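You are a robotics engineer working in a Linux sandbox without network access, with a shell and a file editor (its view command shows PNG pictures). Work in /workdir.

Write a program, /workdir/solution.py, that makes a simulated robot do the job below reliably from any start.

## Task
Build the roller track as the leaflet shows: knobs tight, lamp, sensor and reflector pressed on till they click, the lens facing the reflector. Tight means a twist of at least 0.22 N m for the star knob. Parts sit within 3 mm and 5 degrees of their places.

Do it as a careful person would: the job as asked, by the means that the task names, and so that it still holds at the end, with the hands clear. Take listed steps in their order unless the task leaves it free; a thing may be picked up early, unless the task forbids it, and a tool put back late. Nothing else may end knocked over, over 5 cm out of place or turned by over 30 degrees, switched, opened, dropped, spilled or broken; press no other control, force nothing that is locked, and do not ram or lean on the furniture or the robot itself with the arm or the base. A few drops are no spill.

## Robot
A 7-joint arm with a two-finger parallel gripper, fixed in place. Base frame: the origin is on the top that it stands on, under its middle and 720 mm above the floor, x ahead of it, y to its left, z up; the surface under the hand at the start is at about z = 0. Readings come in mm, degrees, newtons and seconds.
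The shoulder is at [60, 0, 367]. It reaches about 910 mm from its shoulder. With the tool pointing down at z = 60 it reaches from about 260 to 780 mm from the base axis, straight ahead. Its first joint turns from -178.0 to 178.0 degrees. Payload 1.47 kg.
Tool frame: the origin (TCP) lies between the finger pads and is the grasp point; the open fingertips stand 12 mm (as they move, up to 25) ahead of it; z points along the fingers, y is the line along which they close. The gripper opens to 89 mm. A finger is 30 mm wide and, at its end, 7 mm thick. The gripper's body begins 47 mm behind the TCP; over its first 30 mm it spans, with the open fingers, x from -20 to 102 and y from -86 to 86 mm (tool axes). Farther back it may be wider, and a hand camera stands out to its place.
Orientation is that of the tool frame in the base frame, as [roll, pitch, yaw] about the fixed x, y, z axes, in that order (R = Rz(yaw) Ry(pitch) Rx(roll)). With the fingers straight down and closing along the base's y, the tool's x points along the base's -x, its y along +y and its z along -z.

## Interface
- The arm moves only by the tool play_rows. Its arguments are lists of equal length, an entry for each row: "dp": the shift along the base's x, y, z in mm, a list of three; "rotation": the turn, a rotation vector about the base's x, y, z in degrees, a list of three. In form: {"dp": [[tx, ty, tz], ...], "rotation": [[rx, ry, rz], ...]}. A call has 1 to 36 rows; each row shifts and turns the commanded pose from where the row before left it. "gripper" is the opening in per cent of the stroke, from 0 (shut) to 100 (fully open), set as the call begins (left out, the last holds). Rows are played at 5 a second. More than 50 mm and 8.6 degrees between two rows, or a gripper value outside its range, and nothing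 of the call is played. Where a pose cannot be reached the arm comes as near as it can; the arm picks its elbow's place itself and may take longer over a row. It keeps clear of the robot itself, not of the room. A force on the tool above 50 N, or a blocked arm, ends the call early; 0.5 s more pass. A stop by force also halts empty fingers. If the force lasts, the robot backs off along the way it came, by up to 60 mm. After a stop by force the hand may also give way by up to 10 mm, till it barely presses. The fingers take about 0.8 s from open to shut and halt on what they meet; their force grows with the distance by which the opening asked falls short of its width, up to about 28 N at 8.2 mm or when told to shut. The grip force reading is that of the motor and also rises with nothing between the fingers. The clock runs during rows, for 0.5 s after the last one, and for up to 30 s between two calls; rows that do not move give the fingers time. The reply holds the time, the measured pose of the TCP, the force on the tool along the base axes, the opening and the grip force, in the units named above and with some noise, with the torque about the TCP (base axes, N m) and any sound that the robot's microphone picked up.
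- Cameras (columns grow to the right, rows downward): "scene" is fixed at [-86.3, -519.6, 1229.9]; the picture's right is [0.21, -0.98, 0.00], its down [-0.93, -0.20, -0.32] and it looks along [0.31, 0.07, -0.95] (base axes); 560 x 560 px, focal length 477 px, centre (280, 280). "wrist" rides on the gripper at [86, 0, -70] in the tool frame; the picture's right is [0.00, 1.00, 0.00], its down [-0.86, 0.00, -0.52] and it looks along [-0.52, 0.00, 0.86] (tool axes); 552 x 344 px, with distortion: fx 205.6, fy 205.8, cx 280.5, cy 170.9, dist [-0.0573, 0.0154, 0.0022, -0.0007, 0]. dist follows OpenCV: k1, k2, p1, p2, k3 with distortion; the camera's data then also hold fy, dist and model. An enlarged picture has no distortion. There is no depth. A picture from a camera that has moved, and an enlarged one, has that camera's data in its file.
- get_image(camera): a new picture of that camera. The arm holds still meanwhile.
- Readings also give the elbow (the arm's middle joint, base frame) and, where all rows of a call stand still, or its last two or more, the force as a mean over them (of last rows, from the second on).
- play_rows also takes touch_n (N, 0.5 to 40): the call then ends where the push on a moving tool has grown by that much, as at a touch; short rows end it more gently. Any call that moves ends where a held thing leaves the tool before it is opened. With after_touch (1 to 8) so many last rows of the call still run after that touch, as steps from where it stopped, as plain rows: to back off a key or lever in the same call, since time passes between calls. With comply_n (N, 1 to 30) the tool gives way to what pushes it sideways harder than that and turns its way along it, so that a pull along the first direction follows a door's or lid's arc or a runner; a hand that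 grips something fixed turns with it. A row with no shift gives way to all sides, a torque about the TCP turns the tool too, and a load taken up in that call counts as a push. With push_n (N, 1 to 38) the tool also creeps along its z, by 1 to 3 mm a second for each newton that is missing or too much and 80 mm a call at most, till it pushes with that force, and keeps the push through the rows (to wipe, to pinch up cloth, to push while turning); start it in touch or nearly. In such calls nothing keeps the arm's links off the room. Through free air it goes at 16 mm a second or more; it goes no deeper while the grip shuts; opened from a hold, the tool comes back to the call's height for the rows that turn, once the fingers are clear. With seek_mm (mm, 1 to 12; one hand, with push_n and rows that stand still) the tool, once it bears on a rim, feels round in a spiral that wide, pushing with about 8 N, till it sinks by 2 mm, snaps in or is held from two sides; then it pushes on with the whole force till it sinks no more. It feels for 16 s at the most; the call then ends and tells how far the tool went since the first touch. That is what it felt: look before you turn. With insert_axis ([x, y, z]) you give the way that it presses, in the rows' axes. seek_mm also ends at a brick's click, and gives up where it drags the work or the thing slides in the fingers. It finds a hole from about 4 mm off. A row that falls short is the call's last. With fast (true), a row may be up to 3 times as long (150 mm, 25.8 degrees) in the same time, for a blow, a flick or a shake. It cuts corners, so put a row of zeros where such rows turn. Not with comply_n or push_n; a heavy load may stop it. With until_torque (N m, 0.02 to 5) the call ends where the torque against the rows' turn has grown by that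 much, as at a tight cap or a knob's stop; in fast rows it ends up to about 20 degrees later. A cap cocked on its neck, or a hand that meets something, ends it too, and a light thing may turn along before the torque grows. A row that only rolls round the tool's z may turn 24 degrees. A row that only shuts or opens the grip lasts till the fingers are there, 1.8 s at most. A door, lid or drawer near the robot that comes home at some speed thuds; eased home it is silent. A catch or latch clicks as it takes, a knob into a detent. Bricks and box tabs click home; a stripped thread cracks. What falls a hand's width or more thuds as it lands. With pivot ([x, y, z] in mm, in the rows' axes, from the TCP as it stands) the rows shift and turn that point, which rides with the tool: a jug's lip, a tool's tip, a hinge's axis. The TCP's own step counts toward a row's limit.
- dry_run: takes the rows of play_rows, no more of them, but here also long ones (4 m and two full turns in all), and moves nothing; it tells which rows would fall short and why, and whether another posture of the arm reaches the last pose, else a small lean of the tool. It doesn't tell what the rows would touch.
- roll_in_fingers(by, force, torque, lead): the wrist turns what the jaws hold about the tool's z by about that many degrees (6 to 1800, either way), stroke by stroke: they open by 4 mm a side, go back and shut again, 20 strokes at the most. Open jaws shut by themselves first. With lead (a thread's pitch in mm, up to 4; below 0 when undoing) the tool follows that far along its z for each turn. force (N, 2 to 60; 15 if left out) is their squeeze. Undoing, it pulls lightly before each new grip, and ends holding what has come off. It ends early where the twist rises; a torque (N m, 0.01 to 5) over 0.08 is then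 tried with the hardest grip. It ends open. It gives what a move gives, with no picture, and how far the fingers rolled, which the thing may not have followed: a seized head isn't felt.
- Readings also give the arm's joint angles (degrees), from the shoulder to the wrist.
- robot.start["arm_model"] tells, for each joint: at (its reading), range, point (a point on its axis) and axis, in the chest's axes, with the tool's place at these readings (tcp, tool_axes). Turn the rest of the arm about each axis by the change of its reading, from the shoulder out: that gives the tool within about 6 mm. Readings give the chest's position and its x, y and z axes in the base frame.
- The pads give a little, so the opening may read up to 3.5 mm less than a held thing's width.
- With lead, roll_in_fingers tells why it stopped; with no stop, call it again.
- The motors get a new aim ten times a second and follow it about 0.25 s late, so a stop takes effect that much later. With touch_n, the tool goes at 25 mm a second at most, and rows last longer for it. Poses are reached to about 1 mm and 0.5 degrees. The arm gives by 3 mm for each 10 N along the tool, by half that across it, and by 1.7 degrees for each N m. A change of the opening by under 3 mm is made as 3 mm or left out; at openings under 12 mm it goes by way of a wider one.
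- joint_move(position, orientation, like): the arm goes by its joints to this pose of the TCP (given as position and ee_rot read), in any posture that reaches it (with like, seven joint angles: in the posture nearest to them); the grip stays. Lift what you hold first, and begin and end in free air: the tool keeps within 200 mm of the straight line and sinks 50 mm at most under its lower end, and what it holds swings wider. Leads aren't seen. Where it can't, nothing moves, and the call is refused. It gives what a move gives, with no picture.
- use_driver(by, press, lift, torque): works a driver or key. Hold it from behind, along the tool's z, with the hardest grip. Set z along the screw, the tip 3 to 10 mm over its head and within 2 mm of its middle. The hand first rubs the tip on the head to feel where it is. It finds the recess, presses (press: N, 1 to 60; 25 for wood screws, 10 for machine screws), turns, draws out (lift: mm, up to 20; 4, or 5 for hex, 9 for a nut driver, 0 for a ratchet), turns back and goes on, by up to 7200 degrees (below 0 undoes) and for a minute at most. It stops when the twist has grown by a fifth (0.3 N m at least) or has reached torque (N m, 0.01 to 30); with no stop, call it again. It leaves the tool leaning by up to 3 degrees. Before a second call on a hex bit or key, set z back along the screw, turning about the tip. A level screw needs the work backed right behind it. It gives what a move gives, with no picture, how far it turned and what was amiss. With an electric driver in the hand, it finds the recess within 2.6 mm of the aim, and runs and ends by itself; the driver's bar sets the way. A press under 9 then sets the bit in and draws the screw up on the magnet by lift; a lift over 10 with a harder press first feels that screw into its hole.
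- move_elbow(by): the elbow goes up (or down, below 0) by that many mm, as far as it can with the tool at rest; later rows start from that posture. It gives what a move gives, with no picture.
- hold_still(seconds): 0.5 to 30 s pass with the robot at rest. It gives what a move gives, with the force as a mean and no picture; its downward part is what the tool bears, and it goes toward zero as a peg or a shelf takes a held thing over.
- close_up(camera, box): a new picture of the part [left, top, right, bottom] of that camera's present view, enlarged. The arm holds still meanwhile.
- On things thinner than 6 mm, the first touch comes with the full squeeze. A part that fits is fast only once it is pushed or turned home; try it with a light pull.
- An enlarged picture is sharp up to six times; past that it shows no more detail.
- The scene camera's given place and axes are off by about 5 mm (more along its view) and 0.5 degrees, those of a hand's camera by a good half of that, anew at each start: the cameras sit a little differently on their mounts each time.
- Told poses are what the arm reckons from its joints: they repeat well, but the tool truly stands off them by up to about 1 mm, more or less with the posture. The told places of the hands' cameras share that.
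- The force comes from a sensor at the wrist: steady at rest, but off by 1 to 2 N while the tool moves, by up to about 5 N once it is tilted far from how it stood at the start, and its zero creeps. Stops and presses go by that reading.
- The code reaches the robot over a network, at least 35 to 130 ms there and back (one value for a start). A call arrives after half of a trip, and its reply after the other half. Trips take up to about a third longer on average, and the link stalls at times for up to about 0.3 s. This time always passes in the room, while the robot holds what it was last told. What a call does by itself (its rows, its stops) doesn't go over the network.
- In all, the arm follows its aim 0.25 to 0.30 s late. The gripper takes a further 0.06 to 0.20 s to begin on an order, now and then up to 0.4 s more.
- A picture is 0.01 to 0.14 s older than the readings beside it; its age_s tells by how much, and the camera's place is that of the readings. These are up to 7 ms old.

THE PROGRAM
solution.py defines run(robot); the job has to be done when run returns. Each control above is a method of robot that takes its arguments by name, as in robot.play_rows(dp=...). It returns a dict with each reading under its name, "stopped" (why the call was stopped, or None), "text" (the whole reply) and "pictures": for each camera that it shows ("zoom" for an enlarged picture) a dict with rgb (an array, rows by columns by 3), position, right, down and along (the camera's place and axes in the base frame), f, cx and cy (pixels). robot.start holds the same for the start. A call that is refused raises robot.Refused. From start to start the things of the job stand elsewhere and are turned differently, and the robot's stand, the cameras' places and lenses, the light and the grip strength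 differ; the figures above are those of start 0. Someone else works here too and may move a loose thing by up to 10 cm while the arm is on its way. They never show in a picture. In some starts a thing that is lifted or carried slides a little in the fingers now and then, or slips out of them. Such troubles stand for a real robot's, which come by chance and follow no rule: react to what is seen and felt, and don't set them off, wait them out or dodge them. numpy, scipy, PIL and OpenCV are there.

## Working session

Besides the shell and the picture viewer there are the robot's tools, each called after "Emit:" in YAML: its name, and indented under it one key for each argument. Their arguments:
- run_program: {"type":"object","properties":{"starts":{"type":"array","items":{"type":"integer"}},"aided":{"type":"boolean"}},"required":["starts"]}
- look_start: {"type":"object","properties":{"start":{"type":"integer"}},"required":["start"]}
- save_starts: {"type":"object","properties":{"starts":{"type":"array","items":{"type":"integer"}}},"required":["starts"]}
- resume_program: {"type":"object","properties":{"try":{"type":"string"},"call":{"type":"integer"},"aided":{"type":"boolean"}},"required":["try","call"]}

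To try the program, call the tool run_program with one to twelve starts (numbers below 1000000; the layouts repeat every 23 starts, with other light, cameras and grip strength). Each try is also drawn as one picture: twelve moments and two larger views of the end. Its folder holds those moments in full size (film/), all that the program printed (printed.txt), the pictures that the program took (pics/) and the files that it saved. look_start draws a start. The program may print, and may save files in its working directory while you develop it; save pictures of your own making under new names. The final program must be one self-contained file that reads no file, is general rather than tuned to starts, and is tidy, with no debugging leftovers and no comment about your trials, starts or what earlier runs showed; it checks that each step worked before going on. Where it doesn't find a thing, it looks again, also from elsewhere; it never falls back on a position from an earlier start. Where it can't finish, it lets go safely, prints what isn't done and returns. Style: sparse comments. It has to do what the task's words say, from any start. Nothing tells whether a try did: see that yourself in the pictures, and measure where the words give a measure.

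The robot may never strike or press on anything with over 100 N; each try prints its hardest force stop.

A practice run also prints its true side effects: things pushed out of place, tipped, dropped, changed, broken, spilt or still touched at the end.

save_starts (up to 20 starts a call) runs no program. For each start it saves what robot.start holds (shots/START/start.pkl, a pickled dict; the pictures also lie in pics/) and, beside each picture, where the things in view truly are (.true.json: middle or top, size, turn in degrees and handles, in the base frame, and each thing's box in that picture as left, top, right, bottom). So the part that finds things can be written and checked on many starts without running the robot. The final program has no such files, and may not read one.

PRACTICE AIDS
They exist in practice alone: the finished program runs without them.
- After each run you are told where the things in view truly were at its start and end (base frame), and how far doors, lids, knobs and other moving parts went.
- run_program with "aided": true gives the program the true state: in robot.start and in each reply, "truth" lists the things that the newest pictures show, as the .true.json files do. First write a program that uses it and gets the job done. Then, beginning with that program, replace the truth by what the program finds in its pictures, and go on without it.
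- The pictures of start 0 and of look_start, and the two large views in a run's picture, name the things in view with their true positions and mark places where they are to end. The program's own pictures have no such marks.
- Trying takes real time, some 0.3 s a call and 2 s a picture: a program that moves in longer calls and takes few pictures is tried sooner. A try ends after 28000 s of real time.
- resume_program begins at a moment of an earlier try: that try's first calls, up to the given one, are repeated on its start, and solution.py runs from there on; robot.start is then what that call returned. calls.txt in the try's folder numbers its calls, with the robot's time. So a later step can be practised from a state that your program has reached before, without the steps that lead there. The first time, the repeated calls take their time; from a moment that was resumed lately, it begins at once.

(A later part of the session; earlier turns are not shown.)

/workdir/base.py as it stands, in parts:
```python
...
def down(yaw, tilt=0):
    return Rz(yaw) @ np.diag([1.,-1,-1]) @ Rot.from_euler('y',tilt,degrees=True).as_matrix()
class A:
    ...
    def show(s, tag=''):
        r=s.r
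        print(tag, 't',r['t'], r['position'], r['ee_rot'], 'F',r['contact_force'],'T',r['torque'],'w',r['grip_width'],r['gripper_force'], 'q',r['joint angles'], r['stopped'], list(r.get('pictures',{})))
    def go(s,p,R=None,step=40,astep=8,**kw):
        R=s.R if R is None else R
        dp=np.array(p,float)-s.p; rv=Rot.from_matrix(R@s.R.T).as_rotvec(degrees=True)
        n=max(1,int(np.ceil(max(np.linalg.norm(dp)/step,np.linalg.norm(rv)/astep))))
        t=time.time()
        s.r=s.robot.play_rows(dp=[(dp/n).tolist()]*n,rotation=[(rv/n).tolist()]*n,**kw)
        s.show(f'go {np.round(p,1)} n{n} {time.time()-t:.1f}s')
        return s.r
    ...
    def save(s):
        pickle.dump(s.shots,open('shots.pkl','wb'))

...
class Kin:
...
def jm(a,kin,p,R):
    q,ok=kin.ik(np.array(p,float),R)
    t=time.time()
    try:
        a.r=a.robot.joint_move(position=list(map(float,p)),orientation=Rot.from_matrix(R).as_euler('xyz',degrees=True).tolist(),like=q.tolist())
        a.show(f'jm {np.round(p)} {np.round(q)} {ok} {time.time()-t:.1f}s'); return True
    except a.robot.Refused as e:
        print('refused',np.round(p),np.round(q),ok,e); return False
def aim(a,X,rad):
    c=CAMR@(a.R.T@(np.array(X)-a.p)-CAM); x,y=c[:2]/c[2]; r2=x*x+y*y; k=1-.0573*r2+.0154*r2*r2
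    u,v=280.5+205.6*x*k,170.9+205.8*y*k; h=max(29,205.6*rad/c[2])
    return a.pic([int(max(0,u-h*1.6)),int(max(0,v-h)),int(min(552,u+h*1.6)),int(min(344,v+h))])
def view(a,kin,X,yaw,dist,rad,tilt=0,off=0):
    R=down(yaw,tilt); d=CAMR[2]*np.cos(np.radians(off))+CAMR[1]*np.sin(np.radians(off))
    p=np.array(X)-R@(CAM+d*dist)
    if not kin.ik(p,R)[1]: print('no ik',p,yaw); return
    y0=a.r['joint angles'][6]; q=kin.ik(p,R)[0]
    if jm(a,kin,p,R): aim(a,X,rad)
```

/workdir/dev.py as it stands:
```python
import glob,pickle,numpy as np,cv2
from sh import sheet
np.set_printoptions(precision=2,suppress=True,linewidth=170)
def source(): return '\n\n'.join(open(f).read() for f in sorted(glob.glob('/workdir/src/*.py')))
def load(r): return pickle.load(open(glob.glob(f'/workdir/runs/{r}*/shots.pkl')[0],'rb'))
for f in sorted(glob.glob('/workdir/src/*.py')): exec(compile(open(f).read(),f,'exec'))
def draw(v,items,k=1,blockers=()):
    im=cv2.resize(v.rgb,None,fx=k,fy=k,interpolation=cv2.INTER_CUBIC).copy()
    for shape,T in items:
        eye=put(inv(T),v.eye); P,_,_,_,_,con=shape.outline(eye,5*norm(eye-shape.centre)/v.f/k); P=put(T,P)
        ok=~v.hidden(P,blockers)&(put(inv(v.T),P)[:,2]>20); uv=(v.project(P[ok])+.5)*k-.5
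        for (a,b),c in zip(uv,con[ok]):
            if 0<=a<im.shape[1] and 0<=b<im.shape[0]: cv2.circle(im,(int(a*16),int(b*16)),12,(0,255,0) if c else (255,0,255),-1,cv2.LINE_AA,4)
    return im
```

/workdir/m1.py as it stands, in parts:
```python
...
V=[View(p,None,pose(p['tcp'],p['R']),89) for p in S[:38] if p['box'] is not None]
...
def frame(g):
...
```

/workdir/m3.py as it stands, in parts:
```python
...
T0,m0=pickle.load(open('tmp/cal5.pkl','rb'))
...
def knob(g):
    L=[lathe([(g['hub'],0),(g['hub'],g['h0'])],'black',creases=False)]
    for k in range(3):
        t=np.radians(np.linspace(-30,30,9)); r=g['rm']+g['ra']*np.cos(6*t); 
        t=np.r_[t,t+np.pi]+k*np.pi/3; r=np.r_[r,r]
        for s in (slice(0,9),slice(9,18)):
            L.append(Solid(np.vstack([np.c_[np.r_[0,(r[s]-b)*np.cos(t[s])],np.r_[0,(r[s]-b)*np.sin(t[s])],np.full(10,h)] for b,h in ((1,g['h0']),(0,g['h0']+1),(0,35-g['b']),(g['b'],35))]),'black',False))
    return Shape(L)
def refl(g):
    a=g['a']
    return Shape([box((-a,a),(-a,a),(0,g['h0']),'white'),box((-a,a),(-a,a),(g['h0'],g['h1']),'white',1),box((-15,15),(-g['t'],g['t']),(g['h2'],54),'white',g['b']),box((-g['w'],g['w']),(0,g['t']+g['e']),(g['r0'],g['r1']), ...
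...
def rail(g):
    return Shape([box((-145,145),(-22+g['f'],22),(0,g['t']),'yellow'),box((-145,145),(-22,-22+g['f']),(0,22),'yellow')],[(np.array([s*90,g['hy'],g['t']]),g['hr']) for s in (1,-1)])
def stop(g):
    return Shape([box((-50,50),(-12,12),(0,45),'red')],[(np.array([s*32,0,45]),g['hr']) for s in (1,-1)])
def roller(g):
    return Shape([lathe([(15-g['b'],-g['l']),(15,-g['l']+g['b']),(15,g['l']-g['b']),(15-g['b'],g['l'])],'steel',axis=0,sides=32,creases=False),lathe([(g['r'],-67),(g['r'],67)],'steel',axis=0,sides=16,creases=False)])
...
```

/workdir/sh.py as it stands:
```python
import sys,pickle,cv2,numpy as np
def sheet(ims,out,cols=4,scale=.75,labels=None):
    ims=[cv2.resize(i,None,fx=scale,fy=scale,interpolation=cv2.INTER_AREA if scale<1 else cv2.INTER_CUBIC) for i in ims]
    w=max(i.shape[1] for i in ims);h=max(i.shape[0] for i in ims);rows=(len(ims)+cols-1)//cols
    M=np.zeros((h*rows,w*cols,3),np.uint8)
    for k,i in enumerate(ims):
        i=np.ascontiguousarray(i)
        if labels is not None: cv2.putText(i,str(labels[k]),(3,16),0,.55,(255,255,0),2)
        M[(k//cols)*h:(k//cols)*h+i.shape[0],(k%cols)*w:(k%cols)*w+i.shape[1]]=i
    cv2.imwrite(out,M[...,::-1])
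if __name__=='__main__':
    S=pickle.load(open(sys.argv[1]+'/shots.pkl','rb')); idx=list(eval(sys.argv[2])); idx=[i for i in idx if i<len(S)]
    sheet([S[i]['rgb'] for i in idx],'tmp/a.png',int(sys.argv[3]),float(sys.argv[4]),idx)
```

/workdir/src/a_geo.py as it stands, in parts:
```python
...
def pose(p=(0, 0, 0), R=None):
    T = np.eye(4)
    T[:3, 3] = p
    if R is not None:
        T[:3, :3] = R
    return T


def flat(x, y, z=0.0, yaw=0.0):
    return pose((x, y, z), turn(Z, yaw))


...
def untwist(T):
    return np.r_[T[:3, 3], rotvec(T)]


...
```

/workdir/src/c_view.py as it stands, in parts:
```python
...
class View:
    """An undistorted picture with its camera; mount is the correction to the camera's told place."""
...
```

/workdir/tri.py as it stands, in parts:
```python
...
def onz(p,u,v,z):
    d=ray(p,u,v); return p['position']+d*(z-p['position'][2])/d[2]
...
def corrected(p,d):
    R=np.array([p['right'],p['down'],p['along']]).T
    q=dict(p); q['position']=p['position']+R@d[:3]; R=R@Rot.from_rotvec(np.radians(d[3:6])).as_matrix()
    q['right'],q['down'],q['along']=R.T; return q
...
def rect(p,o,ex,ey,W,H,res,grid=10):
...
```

View /workdir/tmp/a.png

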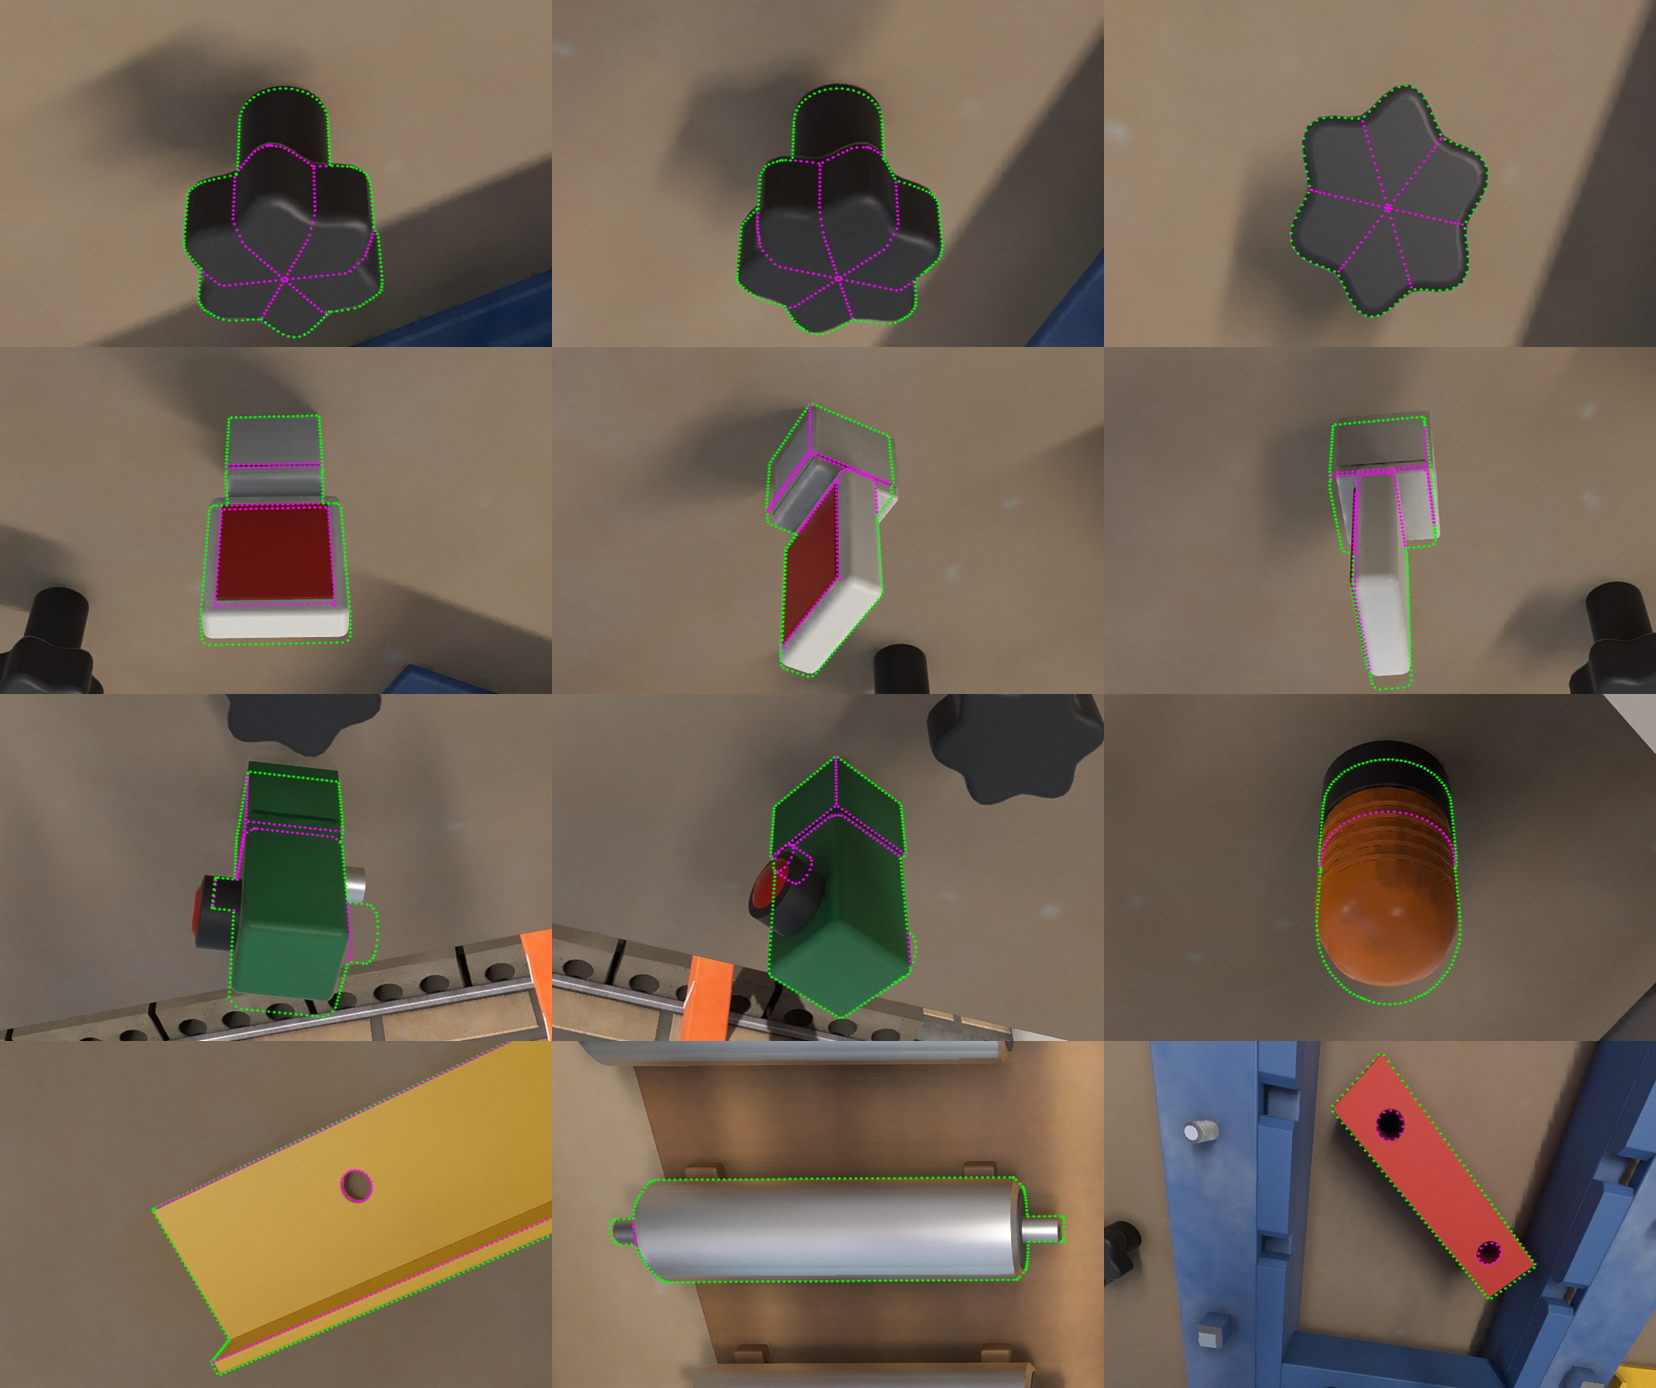

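```bash
cd /workdir; cat base.py > solution.py; cat >> solution.py <<'EOF'
def run(robot):
    a=A(robot); kin=Kin(robot.start)
    Z3=[0,0,0]
    def rows(dp,rot=None,tag='',**kw):
        a.r=robot.play_rows(dp=dp,rotation=rot or [Z3]*len(dp),**kw); a.show(tag+str(kw))
    jm(a,kin,[300,-300,300],down(200))
    X=[134,-579,27]; b=-82.7
    jm(a,kin,np.array([X[0]*.8,X[1]*.8,250]),down(b+150))
    for dy in (160,50,-70,-165):
        view(a,kin,X,b+dy,210,38,off=15)
        a.r=robot.hold_still(seconds=0.5); a.show('hold'); aim(a,X,38)
        a.r=robot.hold_still(seconds=2); a.show('hold'); aim(a,X,38)
    jm(a,kin,[250,-600,200],down(200))
    a.go([330,-600,80],down(200),gripper=35)
    rows([Z3]*2)
    for d in (.3,.3,.3,-.3,-.3,1,-1): rows([[d,0,0],Z3],tag=f'dx {d}')
    for d in (.3,.3,-.3,-1,1): rows([Z3,Z3],[[0,0,d],Z3],tag=f'rz {d}')
    rows([[0,0,-10]]*7,touch_n=4,tag='touch'); print(a.r['text'])
    rows([Z3]*3)
    rows([[0,0,-1]]*3+[Z3]*3)
    rows([Z3]*3)
    rows([[0,0,3]]*3)
    rows([[0,0,-1]]*12,touch_n=2,tag='slow')
    rows([Z3]*10,push_n=10); print(a.r['text'])
    rows([Z3]*3)
    rows([[0,0,5]]*3,gripper=100)
    rows([[0,0,-2]]*20,touch_n=2,tag='open')
    rows([[0,0,20]]*3)
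    for g in (60,50,45,30,20,15,10,5,0,100): rows([Z3],gripper=g)
    a.save()
EOF
```

```text
(no output)
```

Emit:
run_program:
  starts: [7]

```text
start 7: the program ran to its end; ended at 82 s after 62 calls; force stops 0; side effects: none; picture: runs/006_start7/film.png
truly, at the start (base frame, mm): steel roller middle [245.0, 95.0, 21.0], turned -90.0 degrees; steel roller middle [245.0, 33.0, 21.0], turned -90.0 degrees; steel roller middle [245.0, -29.0, 21.0], turned -90.0 degrees; steel roller middle [401.0, 95.0, 21.0], turned -90.0 degrees; steel roller middle [401.0, 33.0, 21.0], turned -90.0 degrees; brake roller middle [401.0, -29.0, 21.0], turned -90.0 degrees; guide rail middle [440.0, -229.0, 11.0], turned -84.0 degrees; guide rail middle [449.0, -622.0, 11.0], turned -88.0 degrees; end stop middle [283.0, -388.0, 23.0], turned 52.0 degrees; star knob middle [90.0, -289.0, 18.0], turned 6.0 degrees; star knob middle [139.0, -720.0, 18.0], turned 147.0 degrees; star knob middle [215.0, -607.0, 18.0], turned 34.0 degrees; star knob middle [129.0, -445.0, 18.0], turned 37.0 degrees; light sensor middle [121.0, -774.0, 25.0], turned 66.0 degrees; reflector middle [134.0, -579.0, 27.0], turned -62.0 degrees; signal lamp middle [594.0, -513.0, 26.0], turned 135.0 degrees
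truly, at the end (base frame, mm): steel roller middle [245.0, 95.0, 21.0], turned -90.0 degrees; steel roller middle [245.0, 33.0, 21.0], turned -90.0 degrees; steel roller middle [245.0, -29.0, 21.0], turned -90.0 degrees; steel roller middle [401.0, 95.0, 21.0], turned -90.0 degrees; steel roller middle [401.0, 33.0, 21.0], turned -90.0 degrees; brake roller middle [401.0, -29.0, 21.0], turned -90.0 degrees; guide rail middle [440.0, -229.0, 11.0], turned -84.0 degrees; guide rail middle [449.0, -622.0, 11.0], turned -88.0 degrees; end stop middle [283.0, -388.0, 23.0], turned 52.0 degrees; star knob middle [90.0, -289.0, 18.0], turned 6.0 degrees; star knob middle [139.0, -720.0, 18.0], turned 147.0 degrees; star knob middle [215.0, -607.0, 18.0], turned 34.0 degrees; star knob middle [129.0, -445.0, 18.0], turned 37.0 degrees; light sensor middle [121.0, -774.0, 25.0], turned 66.0 degrees; reflector middle [134.0, -579.0, 27.0], turned -62.0 degrees; signal lamp middle [594.0, -513.0, 26.0], turned 135.0 degrees
-179.9, -0.1, -159.5] F [-1.9, 3.2, 8.3] T [0.1, -0.08, 0.06] w 31.2 1.4 q [-65.1, 62.5, -1.0, 71.9, 1.1, 45.5, 93.1] None []
{'gripper': 100} t 66.0 [329.7, -600.6, 34.3] [179.9, -0.1, -159.9] F [0.1, -0.2, -0.2] T [0.04, 0.01, -0.01] w 88.8 0.1 q [-65.0, 61.1, -1.2, 72.7, 1.4, 46.3, 93.4] None []
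open{'touch_n': 2} t 69.3 [329.6, -601.6, 12.1] [-180.0, 0.0, -159.9] F [-0.4, 0.4, 0.4] T [-0.05, -0.06, 0.0] w 88.8 0.0 q [-64.9, 64.3, -1.4, 70.8, 1.7, 45.0, 93.2] stopped in row 14: the force on the tool changed by as much as was asked; the commanded pose now lies on the row's line, as far along as the tool got []
{} t 70.5 [328.9, -599.8, 71.1] [179.8, -0.1, -159.9] F [-0.4, 0.2, -0.3] T [-0.01, -0.07, 0.0] w 88.8 0.1 q [-64.4, 56.5, -2.1, 74.7, 2.2, 49.0, 92.9] None []
{'gripper': 60} t 71.7 [329.2, -600.4, 71.8] [179.9, 0.0, -159.9] F [-0.6, 0.2, 0.1] T [-0.02, -0.08, -0.01] w 52.8 0.2 q [-64.4, 56.5, -2.1, 74.6, 2.2, 49.1, 92.9] None []
{'gripper': 50} t 72.9 [329.2, -600.4, 71.8] [179.9, 0.0, -159.9] F [-0.4, 0.3, 0.0] T [-0.04, -0.06, 0.0] w 44.8 0.0 q [-64.4, 56.5, -2.1, 74.6, 2.2, 49.1, 92.9] None []
{'gripper': 45} t 73.9 [329.2, -600.4, 71.8] [179.9, 0.0, -159.9] F [-0.6, 0.3, -0.2] T [-0.04, -0.09, 0.0] w 40.0 0.0 q [-64.4, 56.5, -2.1, 74.6, 2.2, 49.1, 92.9] None []
{'gripper': 30} t 75.1 [329.3, -600.3, 71.7] [179.9, 0.0, -159.9] F [-0.5, 0.1, -0.2] T [-0.02, -0.07, -0.01] w 26.9 0.0 q [-64.4, 56.5, -2.1, 74.6, 2.2, 49.1, 92.9] None []
{'gripper': 20} t 76.1 [329.3, -600.4, 72.6] [179.9, 0.0, -159.9] F [-0.6, 0.0, 0.0] T [0.0, -0.09, -0.01] w 17.9 0.1 q [-64.4, 56.4, -2.1, 74.6, 2.2, 49.1, 92.9] None []
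{'gripper': 15} t 77.2 [329.3, -600.4, 72.5] [179.9, 0.0, -159.9] F [-0.7, 0.0, 0.1] T [-0.01, -0.1, -0.01] w 12.8 0.0 q [-64.4, 56.4, -2.1, 74.6, 2.2, 49.1, 92.9] None []
{'gripper': 10} t 78.2 [329.3, -600.4, 72.5] [179.9, 0.0, -159.9] F [-0.5, 0.1, 0.0] T [-0.03, -0.08, -0.01] w 8.0 0.1 q [-64.4, 56.4, -2.1, 74.6, 2.2, 49.1, 92.9] None []
{'gripper': 5} t 79.5 [329.3, -600.3, 72.4] [179.9, 0.0, -159.9] F [-0.6, 0.2, 0.0] T [-0.04, -0.09, -0.01] w 4.0 0.0 q [-64.4, 56.4, -2.1, 74.6, 2.2, 49.1, 92.9] None []
{'gripper': 0} t 80.5 [329.4, -600.3, 72.4] [179.9, 0.0, -159.9] F [-0.4, 0.1, 0.2] T [-0.02, -0.07, -0.01] w 0.0 22.6 q [-64.4, 56.4, -2.1, 74.6, 2.2, 49.1, 92.9] None []
{'gripper': 100} t 82.1 [329.4, -600.3, 72.3] [179.9, 0.0, -159.9] F [-0.6, 0.1, -0.1] T [-0.02, -0.1, 0.0] w 88.8 0.1 q [-64.4, 56.4, -2.1, 74.6, 2.2, 49.1, 92.9] None []
```

```bash
cd /workdir; R=$(ls -d runs/* | tail -1); grep -v ^pic $R/printed.txt | sed 's/ q \[[^]]*\]//; s/ T \[[^]]*\]//' | grep -v -e ^chest -e ^elbow -e ^joint -e ^ee_ -e ^grip -e ^torque -e '^t:' | cut -c1-330; python3 - <<'EOF'
from m3 import *
S=load('006'); V=[View(p,m0.copy(),pose(p['tcp'],p['R']),89) for p in S]
F=refl({'a': 11.0, 'h0': 16.75, 'h1': 21.0, 'h2': 21.5, 't': 4.0, 'b': 1.0, 'w': 12.0, 'e': 0.8, 'r0': 26, 'r1': 50.75})
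for v,p in zip(V,S):
    T,q,n=fit([v],F,flat(134,-579,0,118),[5,5,0,0,0,5],6,rounds=4); T2,q2,n=fit([v],F,T,[5,5,5,0,0,5],2); print(untwist(T),round(q,2),untwist(T2)[:3],round(q2,2),p['age_s'])
EOF
```

```text
jm [ 300 -300  300] [-51. -15.   0. 137.  -0.  58. 109.] True 0.7s t 1.7 [299.2, -299.6, 299.6] [179.7, 0.0, -159.8] F [-0.5, -0.1, 0.1] w 88.8 0.1 None []
jm [ 107. -463.  250.] [ -84.    5.    0.  125.   -0.   51. -151.] True 1.9s t 7.5 [107.2, -463.3, 250.2] [-179.8, -0.1, 67.2] F [-0.2, 0.3, -0.1] w 88.8 0.0 None []
jm [ 148. -515.  103.] [ -80.   30.    0.  116.   -0.   33. -158.] True 0.8s t 8.8 [148.9, -515.0, 102.6] [-179.8, -0.1, 77.2] F [0.0, 0.0, -0.2] w 88.8 0.0 None []
hold t 10.0 [148.7, -515.1, 103.1] [-179.8, 0.1, 77.1] F [0.2, 0.2, 0.0] w 88.8 0.0 None []
hold t 12.6 [148.6, -515.2, 103.1] [-179.8, 0.1, 77.1] F [0.0, 0.1, 0.0] w 88.8 0.0 None []
jm [ 189. -614.  103.] [-78.  47.   0.  87.   0.  47. -45.] True 1.0s t 15.6 [189.4, -614.0, 102.5] [-179.8, 0.2, -32.8] F [-0.2, 0.0, -0.1] w 88.8 0.1 None []
hold t 16.7 [189.2, -614.0, 102.7] [-179.8, 0.2, -32.8] F [0.0, 0.0, -0.1] w 88.8 0.0 None []
hold t 19.3 [189.3, -614.0, 102.7] [-179.8, 0.2, -32.8] F [0.0, 0.1, 0.0] w 88.8 0.1 None []
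jm [  76. -609.  103.] [-89.  44.   0.  93.   0.  44.  64.] True 1.1s t 22.3 [75.7, -609.3, 102.6] [-179.9, 0.1, -152.8] F [0.1, 0.2, 0.1] w 88.8 0.1 None []
hold t 23.4 [75.8, -609.3, 102.4] [-179.9, 0.1, -152.7] F [-0.1, 0.4, -0.3] w 88.8 0.1 None []
hold t 26.0 [75.8, -609.3, 102.4] [-179.9, 0.1, -152.7] F [0.0, 0.3, -0.2] w 88.8 0.1 None []
jm [ 109. -518.  103.] [-85.  30.   0. 117.  -0.  33. 163.] True 1.0s t 28.8 [109.3, -518.4, 102.4] [179.8, 0.0, 112.1] F [0.0, -0.1, -0.1] w 88.8 0.1 None []
hold t 29.9 [109.2, -518.4, 102.6] [179.8, 0.0, 112.2] F [0.0, -0.3, -0.2] w 88.8 0.0 None []
hold t 32.5 [109.2, -518.4, 102.6] [179.8, 0.0, 112.2] F [-0.1, -0.1, -0.1] w 88.8 0.1 None []
jm [ 250 -600  200] [-72.  38.   0.  84.   0.  58.  88.] True 0.8s t 34.7 [250.7, -599.7, 199.6] [179.9, 0.2, -160.0] F [-0.1, -0.1, 0.0] w 88.8 0.0 None []
go [ 330 -600   80] n4 0.8s t 37.0 [328.5, -600.9, 81.2] [-179.9, -0.3, -159.9] F [0.1, 0.1, -0.1] w 30.4 0.0 None []
{} t 38.0 [328.5, -600.9, 81.1] [-179.9, -0.3, -159.9] F [-0.2, 0.3, 0.2] w 30.4 0.0 None []
dx 0.3{} t 39.0 [329.5, -601.3, 81.1] [-179.9, -0.3, -159.9] F [-0.4, -0.1, 0.1] w 30.4 0.1 None []
dx 0.3{} t 40.0 [329.9, -600.6, 81.1] [-179.9, -0.3, -159.9] F [-0.1, 0.1, 0.3] w 30.4 0.1 None []
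dx 0.3{} t 41.0 [329.9, -600.6, 81.1] [-179.9, -0.3, -159.9] F [-0.3, 0.0, 0.4] w 30.4 0.0 None []
dx -0.3{} t 42.0 [329.9, -600.6, 81.1] [-179.9, -0.3, -159.9] F [-0.4, 0.2, 0.3] w 30.4 0.1 None []
dx -0.3{} t 43.0 [329.9, -600.7, 81.1] [-179.9, -0.3, -159.9] F [-0.3, 0.3, 0.3] w 30.4 0.1 None []
dx 1{} t 44.0 [329.9, -600.7, 81.1] [-179.9, -0.3, -159.9] F [-0.3, 0.1, 0.3] w 30.4 0.0 None []
dx -1{} t 45.0 [329.9, -600.7, 81.1] [-179.9, -0.3, -159.9] F [-0.3, -0.1, 0.3] w 30.4 0.1 None []
rz 0.3{} t 46.0 [329.9, -600.7, 81.1] [-179.9, -0.3, -159.9] F [-0.1, 0.3, 0.2] w 30.4 0.0 None []
rz 0.3{} t 47.0 [329.1, -601.4, 81.0] [-179.9, -0.3, -159.4] F [0.0, 0.1, 0.2] w 30.4 0.0 None []
rz -0.3{} t 48.0 [329.1, -601.4, 81.1] [-179.9, -0.3, -159.4] F [-0.3, 0.2, 0.2] w 30.4 0.0 None []
rz -1{} t 49.0 [329.1, -601.4, 81.1] [-179.9, -0.3, -160.6] F [-0.5, -0.1, 0.1] w 30.4 0.0 None []
rz 1{} t 50.0 [329.1, -601.3, 81.0] [-179.9, -0.3, -159.6] F [-0.4, 0.0, -0.2] w 30.4 0.1 None []
touch{'touch_n': 4} t 53.3 [329.1, -601.1, 25.2] [-180.0, -0.3, -159.6] F [-0.5, 0.3, 0.7] w 30.4 0.1 stopped in row 7: the force on the tool changed by as much as was asked; the commanded pose now lies on the row's line, as far along as the tool got []
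position: [329.1, -601.1, 25.2]
contact_force: [-0.5, 0.3, 0.7]
stopped in row 7: the force on the tool changed by as much as was asked; the commanded pose now lies on the row's line, as far along as the tool got
{} t 54.5 [329.2, -601.1, 25.2] [-180.0, -0.3, -159.6] F [-0.2, 0.2, 0.2] w 30.4 0.0 None []
{} t 56.3 [329.3, -601.5, 25.1] [-180.0, -0.2, -159.5] F [-1.4, 2.6, 5.8] w 30.7 0.8 None []
{} t 57.5 [329.3, -601.5, 25.1] [-180.0, -0.2, -159.5] F [-1.5, 2.7, 5.5] w 30.7 1.0 None []
{} t 58.7 [329.2, -601.0, 30.4] [-180.0, -0.3, -159.6] F [0.0, -0.1, -0.4] w 30.4 0.1 None []
slow{'touch_n': 2} t 61.0 [329.1, -601.1, 25.1] [-180.0, -0.3, -159.6] F [0.0, 0.3, 0.7] w 30.4 0.2 stopped in row 9: the force on the tool changed by as much as was asked; the commanded pose now lies on the row's line, as far along as the tool got []
{'push_n': 10} t 63.6 [329.4, -601.6, 25.1] [-179.9, -0.1, -159.5] F [-2.0, 2.9, 8.4] w 31.2 1.4 None []
position: [329.4, -601.6, 25.1]
contact_force: [-2.0, 2.9, 8.4]
mean force: [-2.16, 4.38, 9.29]
{} t 64.8 [329.4, -601.6, 25.1] [-179.9, -0.1, -159.5] F [-1.9, 3.2, 8.3] w 31.2 1.4 None []
{'gripper': 100} t 66.0 [329.7, -600.6, 34.3] [179.9, -0.1, -159.9] F [0.1, -0.2, -0.2] w 88.8 0.1 None []
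open{'touch_n': 2} t 69.3 [329.6, -601.6, 12.1] [-180.0, 0.0, -159.9] F [-0.4, 0.4, 0.4] w 88.8 0.0 stopped in row 14: the force on the tool changed by as much as was asked; the commanded pose now lies on the row's line, as far along as the tool got []
{} t 70.5 [328.9, -599.8, 71.1] [179.8, -0.1, -159.9] F [-0.4, 0.2, -0.3] w 88.8 0.1 None []
{'gripper': 60} t 71.7 [329.2, -600.4, 71.8] [179.9, 0.0, -159.9] F [-0.6, 0.2, 0.1] w 52.8 0.2 None []
{'gripper': 50} t 72.9 [329.2, -600.4, 71.8] [179.9, 0.0, -159.9] F [-0.4, 0.3, 0.0] w 44.8 0.0 None []
{'gripper': 45} t 73.9 [329.2, -600.4, 71.8] [179.9, 0.0, -159.9] F [-0.6, 0.3, -0.2] w 40.0 0.0 None []
{'gripper': 30} t 75.1 [329.3, -600.3, 71.7] [179.9, 0.0, -159.9] F [-0.5, 0.1, -0.2] w 26.9 0.0 None []
{'gripper': 20} t 76.1 [329.3, -600.4, 72.6] [179.9, 0.0, -159.9] F [-0.6, 0.0, 0.0] w 17.9 0.1 None []
{'gripper': 15} t 77.2 [329.3, -600.4, 72.5] [179.9, 0.0, -159.9] F [-0.7, 0.0, 0.1] w 12.8 0.0 None []
{'gripper': 10} t 78.2 [329.3, -600.4, 72.5] [179.9, 0.0, -159.9] F [-0.5, 0.1, 0.0] w 8.0 0.1 None []
{'gripper': 5} t 79.5 [329.3, -600.3, 72.4] [179.9, 0.0, -159.9] F [-0.6, 0.2, 0.0] w 4.0 0.0 None []
{'gripper': 0} t 80.5 [329.4, -600.3, 72.4] [179.9, 0.0, -159.9] F [-0.4, 0.1, 0.2] w 0.0 22.6 None []
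{'gripper': 100} t 82.1 [329.4, -600.3, 72.3] [179.9, 0.0, -159.9] F [-0.6, 0.1, -0.1] w 88.8 0.1 None []
[ 135.48 -574.     -0.      0.      0.    117.24] 0.73 [ 135.4 -574.2   -0.2] 0.73 0.073
[ 135.2  -574.96    0.      0.      0.    116.83] 0.78 [ 135.22 -574.81    0.18] 0.78 0.073
[ 135.19 -575.1     0.      0.      0.    116.88] 0.78 [ 135.23 -574.9     0.21] 0.78 0.093
[ 137.3  -580.25    0.      0.      0.    118.79] 0.74 [ 136.66 -579.9    -0.75] 0.74 0.09
[ 137.3  -580.22    0.      0.      0.    118.6 ] 0.74 [ 136.31 -579.69   -1.14] 0.75 0.09
[ 137.27 -580.1     0.      0.      0.    118.77] 0.74 [ 136.48 -579.7    -0.91] 0.75 0.09
[ 132.8  -580.02    0.      0.      0.    118.18] 0.74 [ 137.29 -577.74   -5.74] 0.93 0.09
[ 132.83 -580.04    0.      0.      0.    117.94] 0.79 [ 137.28 -577.73   -5.71] 0.94 0.08
[ 132.82 -580.01    0.      0.      0.    118.26] 0.75 [ 137.27 -577.73   -5.73] 0.96 0.09
[ 132.48 -575.81    0.      0.      0.    119.35] 0.76 [ 131.72 -573.77    2.36] 0.74 0.083
[ 132.58 -575.96    0.      0.      0.    119.33] 0.78 [ 131.77 -573.82    2.49] 0.75 0.083
[ 132.58 -575.97    0.      0.      0.    119.35] 0.78 [ 132.05 -574.58    1.63] 0.76 0.073
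```

```bash
cd /workdir; python3 - <<'EOF'
from m3 import *
from m1 import frame
S=load('006'); V6=[View(p,m0.copy(),pose(p['tcp'],p['R']),89) for p in S]
F=refl({'a': 11.0, 'h0': 16.75, 'h1': 21.0, 'h2': 21.5, 't': 4.0, 'b': 1.0, 'w': 12.0, 'e': 0.8, 'r0': 26, 'r1': 50.75})
T,q,n=fit(V6[2::3]+V[8:16],F,flat(134,-579,-3,118),[5,5,5,0,0,5],6,rounds=4); print(untwist(T),q)
T,q,n=fit(V[:8],knob(dict(hub=8,h0=22,rm=15,ra=2,b=1)),flat(129,-445,-2,37),[5,5,5,0,0,5],6,rounds=4); print(untwist(T),q)
T,q,n=fit([V5[i] for i in (39,40,42,44,45)],rail(dict(f=4,t=3,hy=6,hr=4)),flat(449,-622,0,-88),[5,5,5,0,0,5],6,rounds=4); print(untwist(T),q)
T,q,n=fit([V5[i] for i in (48,53,54)],roller(dict(b=1.5,l=55,r=4)),flat(245,33,21,0),[5,5,5,0,0,5],6,rounds=4); print(untwist(T),q)
S=load('003'); V3=[View(S[i],m0.copy(),pose(S[i]['tcp'],S[i]['R']),89) for i in (1,5,7,9)]
T,q,n=fit(V3,stop(dict(hr=4.7)),flat(283,-388,0,142),[5,5,5,0,0,5],6,rounds=4); print(untwist(T),q)
g={'top': 48, 'u0': -190, 'u1': 214, 'vo': 104.0, 'vi': 58.0, 'vw': 70.5, 'pitch': 52.0, 'studu': 90.0, 'studv': 86., 'studh': 16, 'pegu': 168.0, 'pegh': 15.0, 'socku': -170, 'sockh': 12, 'pinu': 200.0, 'pinv': 32.0, 'pinh': 26, 'cu0': 186.0, 'slotw': 4.75, 'slotc': 3.0, 'slotz': 38, 'l0': -187.0, 'l1': -167.0, 'lz': 30.0}
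import pickle
def boost(v): v.rgb=(255*(v.rgb/255.)**.6).astype('u1'); return v
S=load('003'); W=[View(S[i],m0.copy(),pose(S[i]['tcp'],S[i]['R']),89) for i in (9,11)]
S=load('004'); W.append(View(S[11],m0.copy(),pose(S[11]['tcp'],S[11]['R']),89))
sheet([draw(boost(v),[(frame(g),T0)]) for v in W+[V5[2],V5[37],V5[47]]],'tmp/a.png',3,1)
EOF
```

```text
[ 134.65 -578.93   -3.46    0.      0.    118.47] 0.6364533016691186
[ 130.16 -444.8    -3.48    0.      0.     37.43] 0.533014714341246
[ 450.37 -620.17   -2.33    0.      0.    -87.5 ] 0.8640412230246532
[245.65  34.32  18.03   0.     0.     0.06] 0.8689809981742168
[ 284.2  -387.33   -3.06    0.      0.    142.02] 0.9227158641489284
```

View /workdir/tmp/a.png

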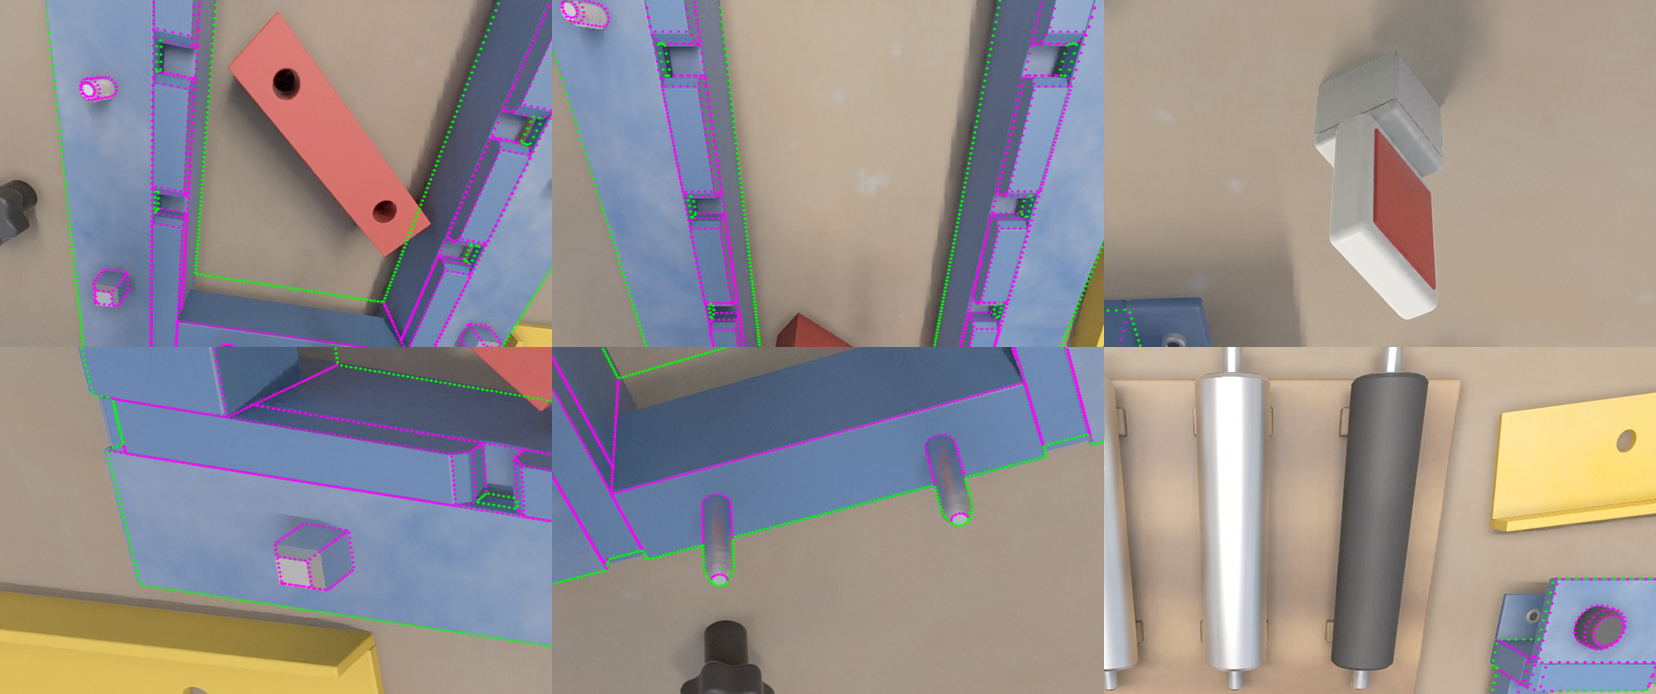

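```bash
cd /workdir; python3 - <<'EOF'
from tri import *
from sh import sheet
from dev import untwist,twist,pose,inv
T0,m0=pickle.load(open('tmp/cal5.pkl','rb'))
m=m0@pose(-3.2*np.array([0,-.517,.856])); print(untwist(m)); pickle.dump((T0,m),open('tmp/cal5b.pkl','wb'))
S=load('005_start7'); C=[corrected(p,untwist(m)) for p in S]
ims=[]
ims.append(rect(C[51],[0,0,6],[1,0,0],[0,1,0],(150,500),(-110,160),2.3,20))
ims.append(rect(C[46],[0,0,100],[0,-1,0],[1,0,0],(-250,250),(-160,200),1.6,20))
ims.append(rect(C[38],[0,0,0],[0,-1,0],[1,0,0],(300,900),(400,850),1.3,50))
ims.append(rect(C[51],[0,0,0],[0,-1,0],[1,0,0],(-400,200),(400,850),1.3,50))
sheet(ims,'tmp/a.png',2,1)
for i,(u,v) in ((0,(460,200)),(0,(432,492)),(4,(536,179)),(4,(472,517)),(6,(529,190)),(2,(459,104)),(2,(479,395))):
    p=pickle.load(open(f'shots/{i}/start.pkl','rb'))['pictures']['scene']; print(i,onz(p,u,v,0))
for i,(u,v) in ((1,(177,237)),(7,(186,231)),(8,(202,263)),(9,(194,251)),(8,(149,364)),(9,(138,348)),(2,(196,415)),(2,(49,415)),(6,(122,345)),(6,(72,205)),(0,(142,311))):
    p=pickle.load(open(f'shots/{i}/start.pkl','rb'))['pictures']['scene']; print(i,onz(p,u,v,100))
EOF
```

```text
[-0.69 -2.06 -1.09  0.03  0.04  0.11]
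0 [ 667.12 -891.62    0.  ]
0 [-122.48 -894.73    0.  ]
4 [ 690.5  -833.89    0.  ]
4 [ -98.26 -852.92    0.  ]
6 [1164.52 -157.87    0.  ]
2 [ 692.91 -835.92    0.  ]
2 [-106.85 -824.07    0.  ]
1 [187.18 -72.77 100.  ]
7 [ 138.63 -138.01  100.  ]
8 [ 134.16 -143.38  100.  ]
9 [ 135.36 -125.15  100.  ]
8 [-126.26 -145.99  100.  ]
9 [-128.96 -126.2   100.  ]
2 [-142.32 -123.45  100.  ]
2 [-136.43  221.41  100.  ]
6 [ 138.74 -122.9   100.  ]
6 [146.8  223.99 100.  ]
0 [ 140.29 -126.76  100.  ]
```

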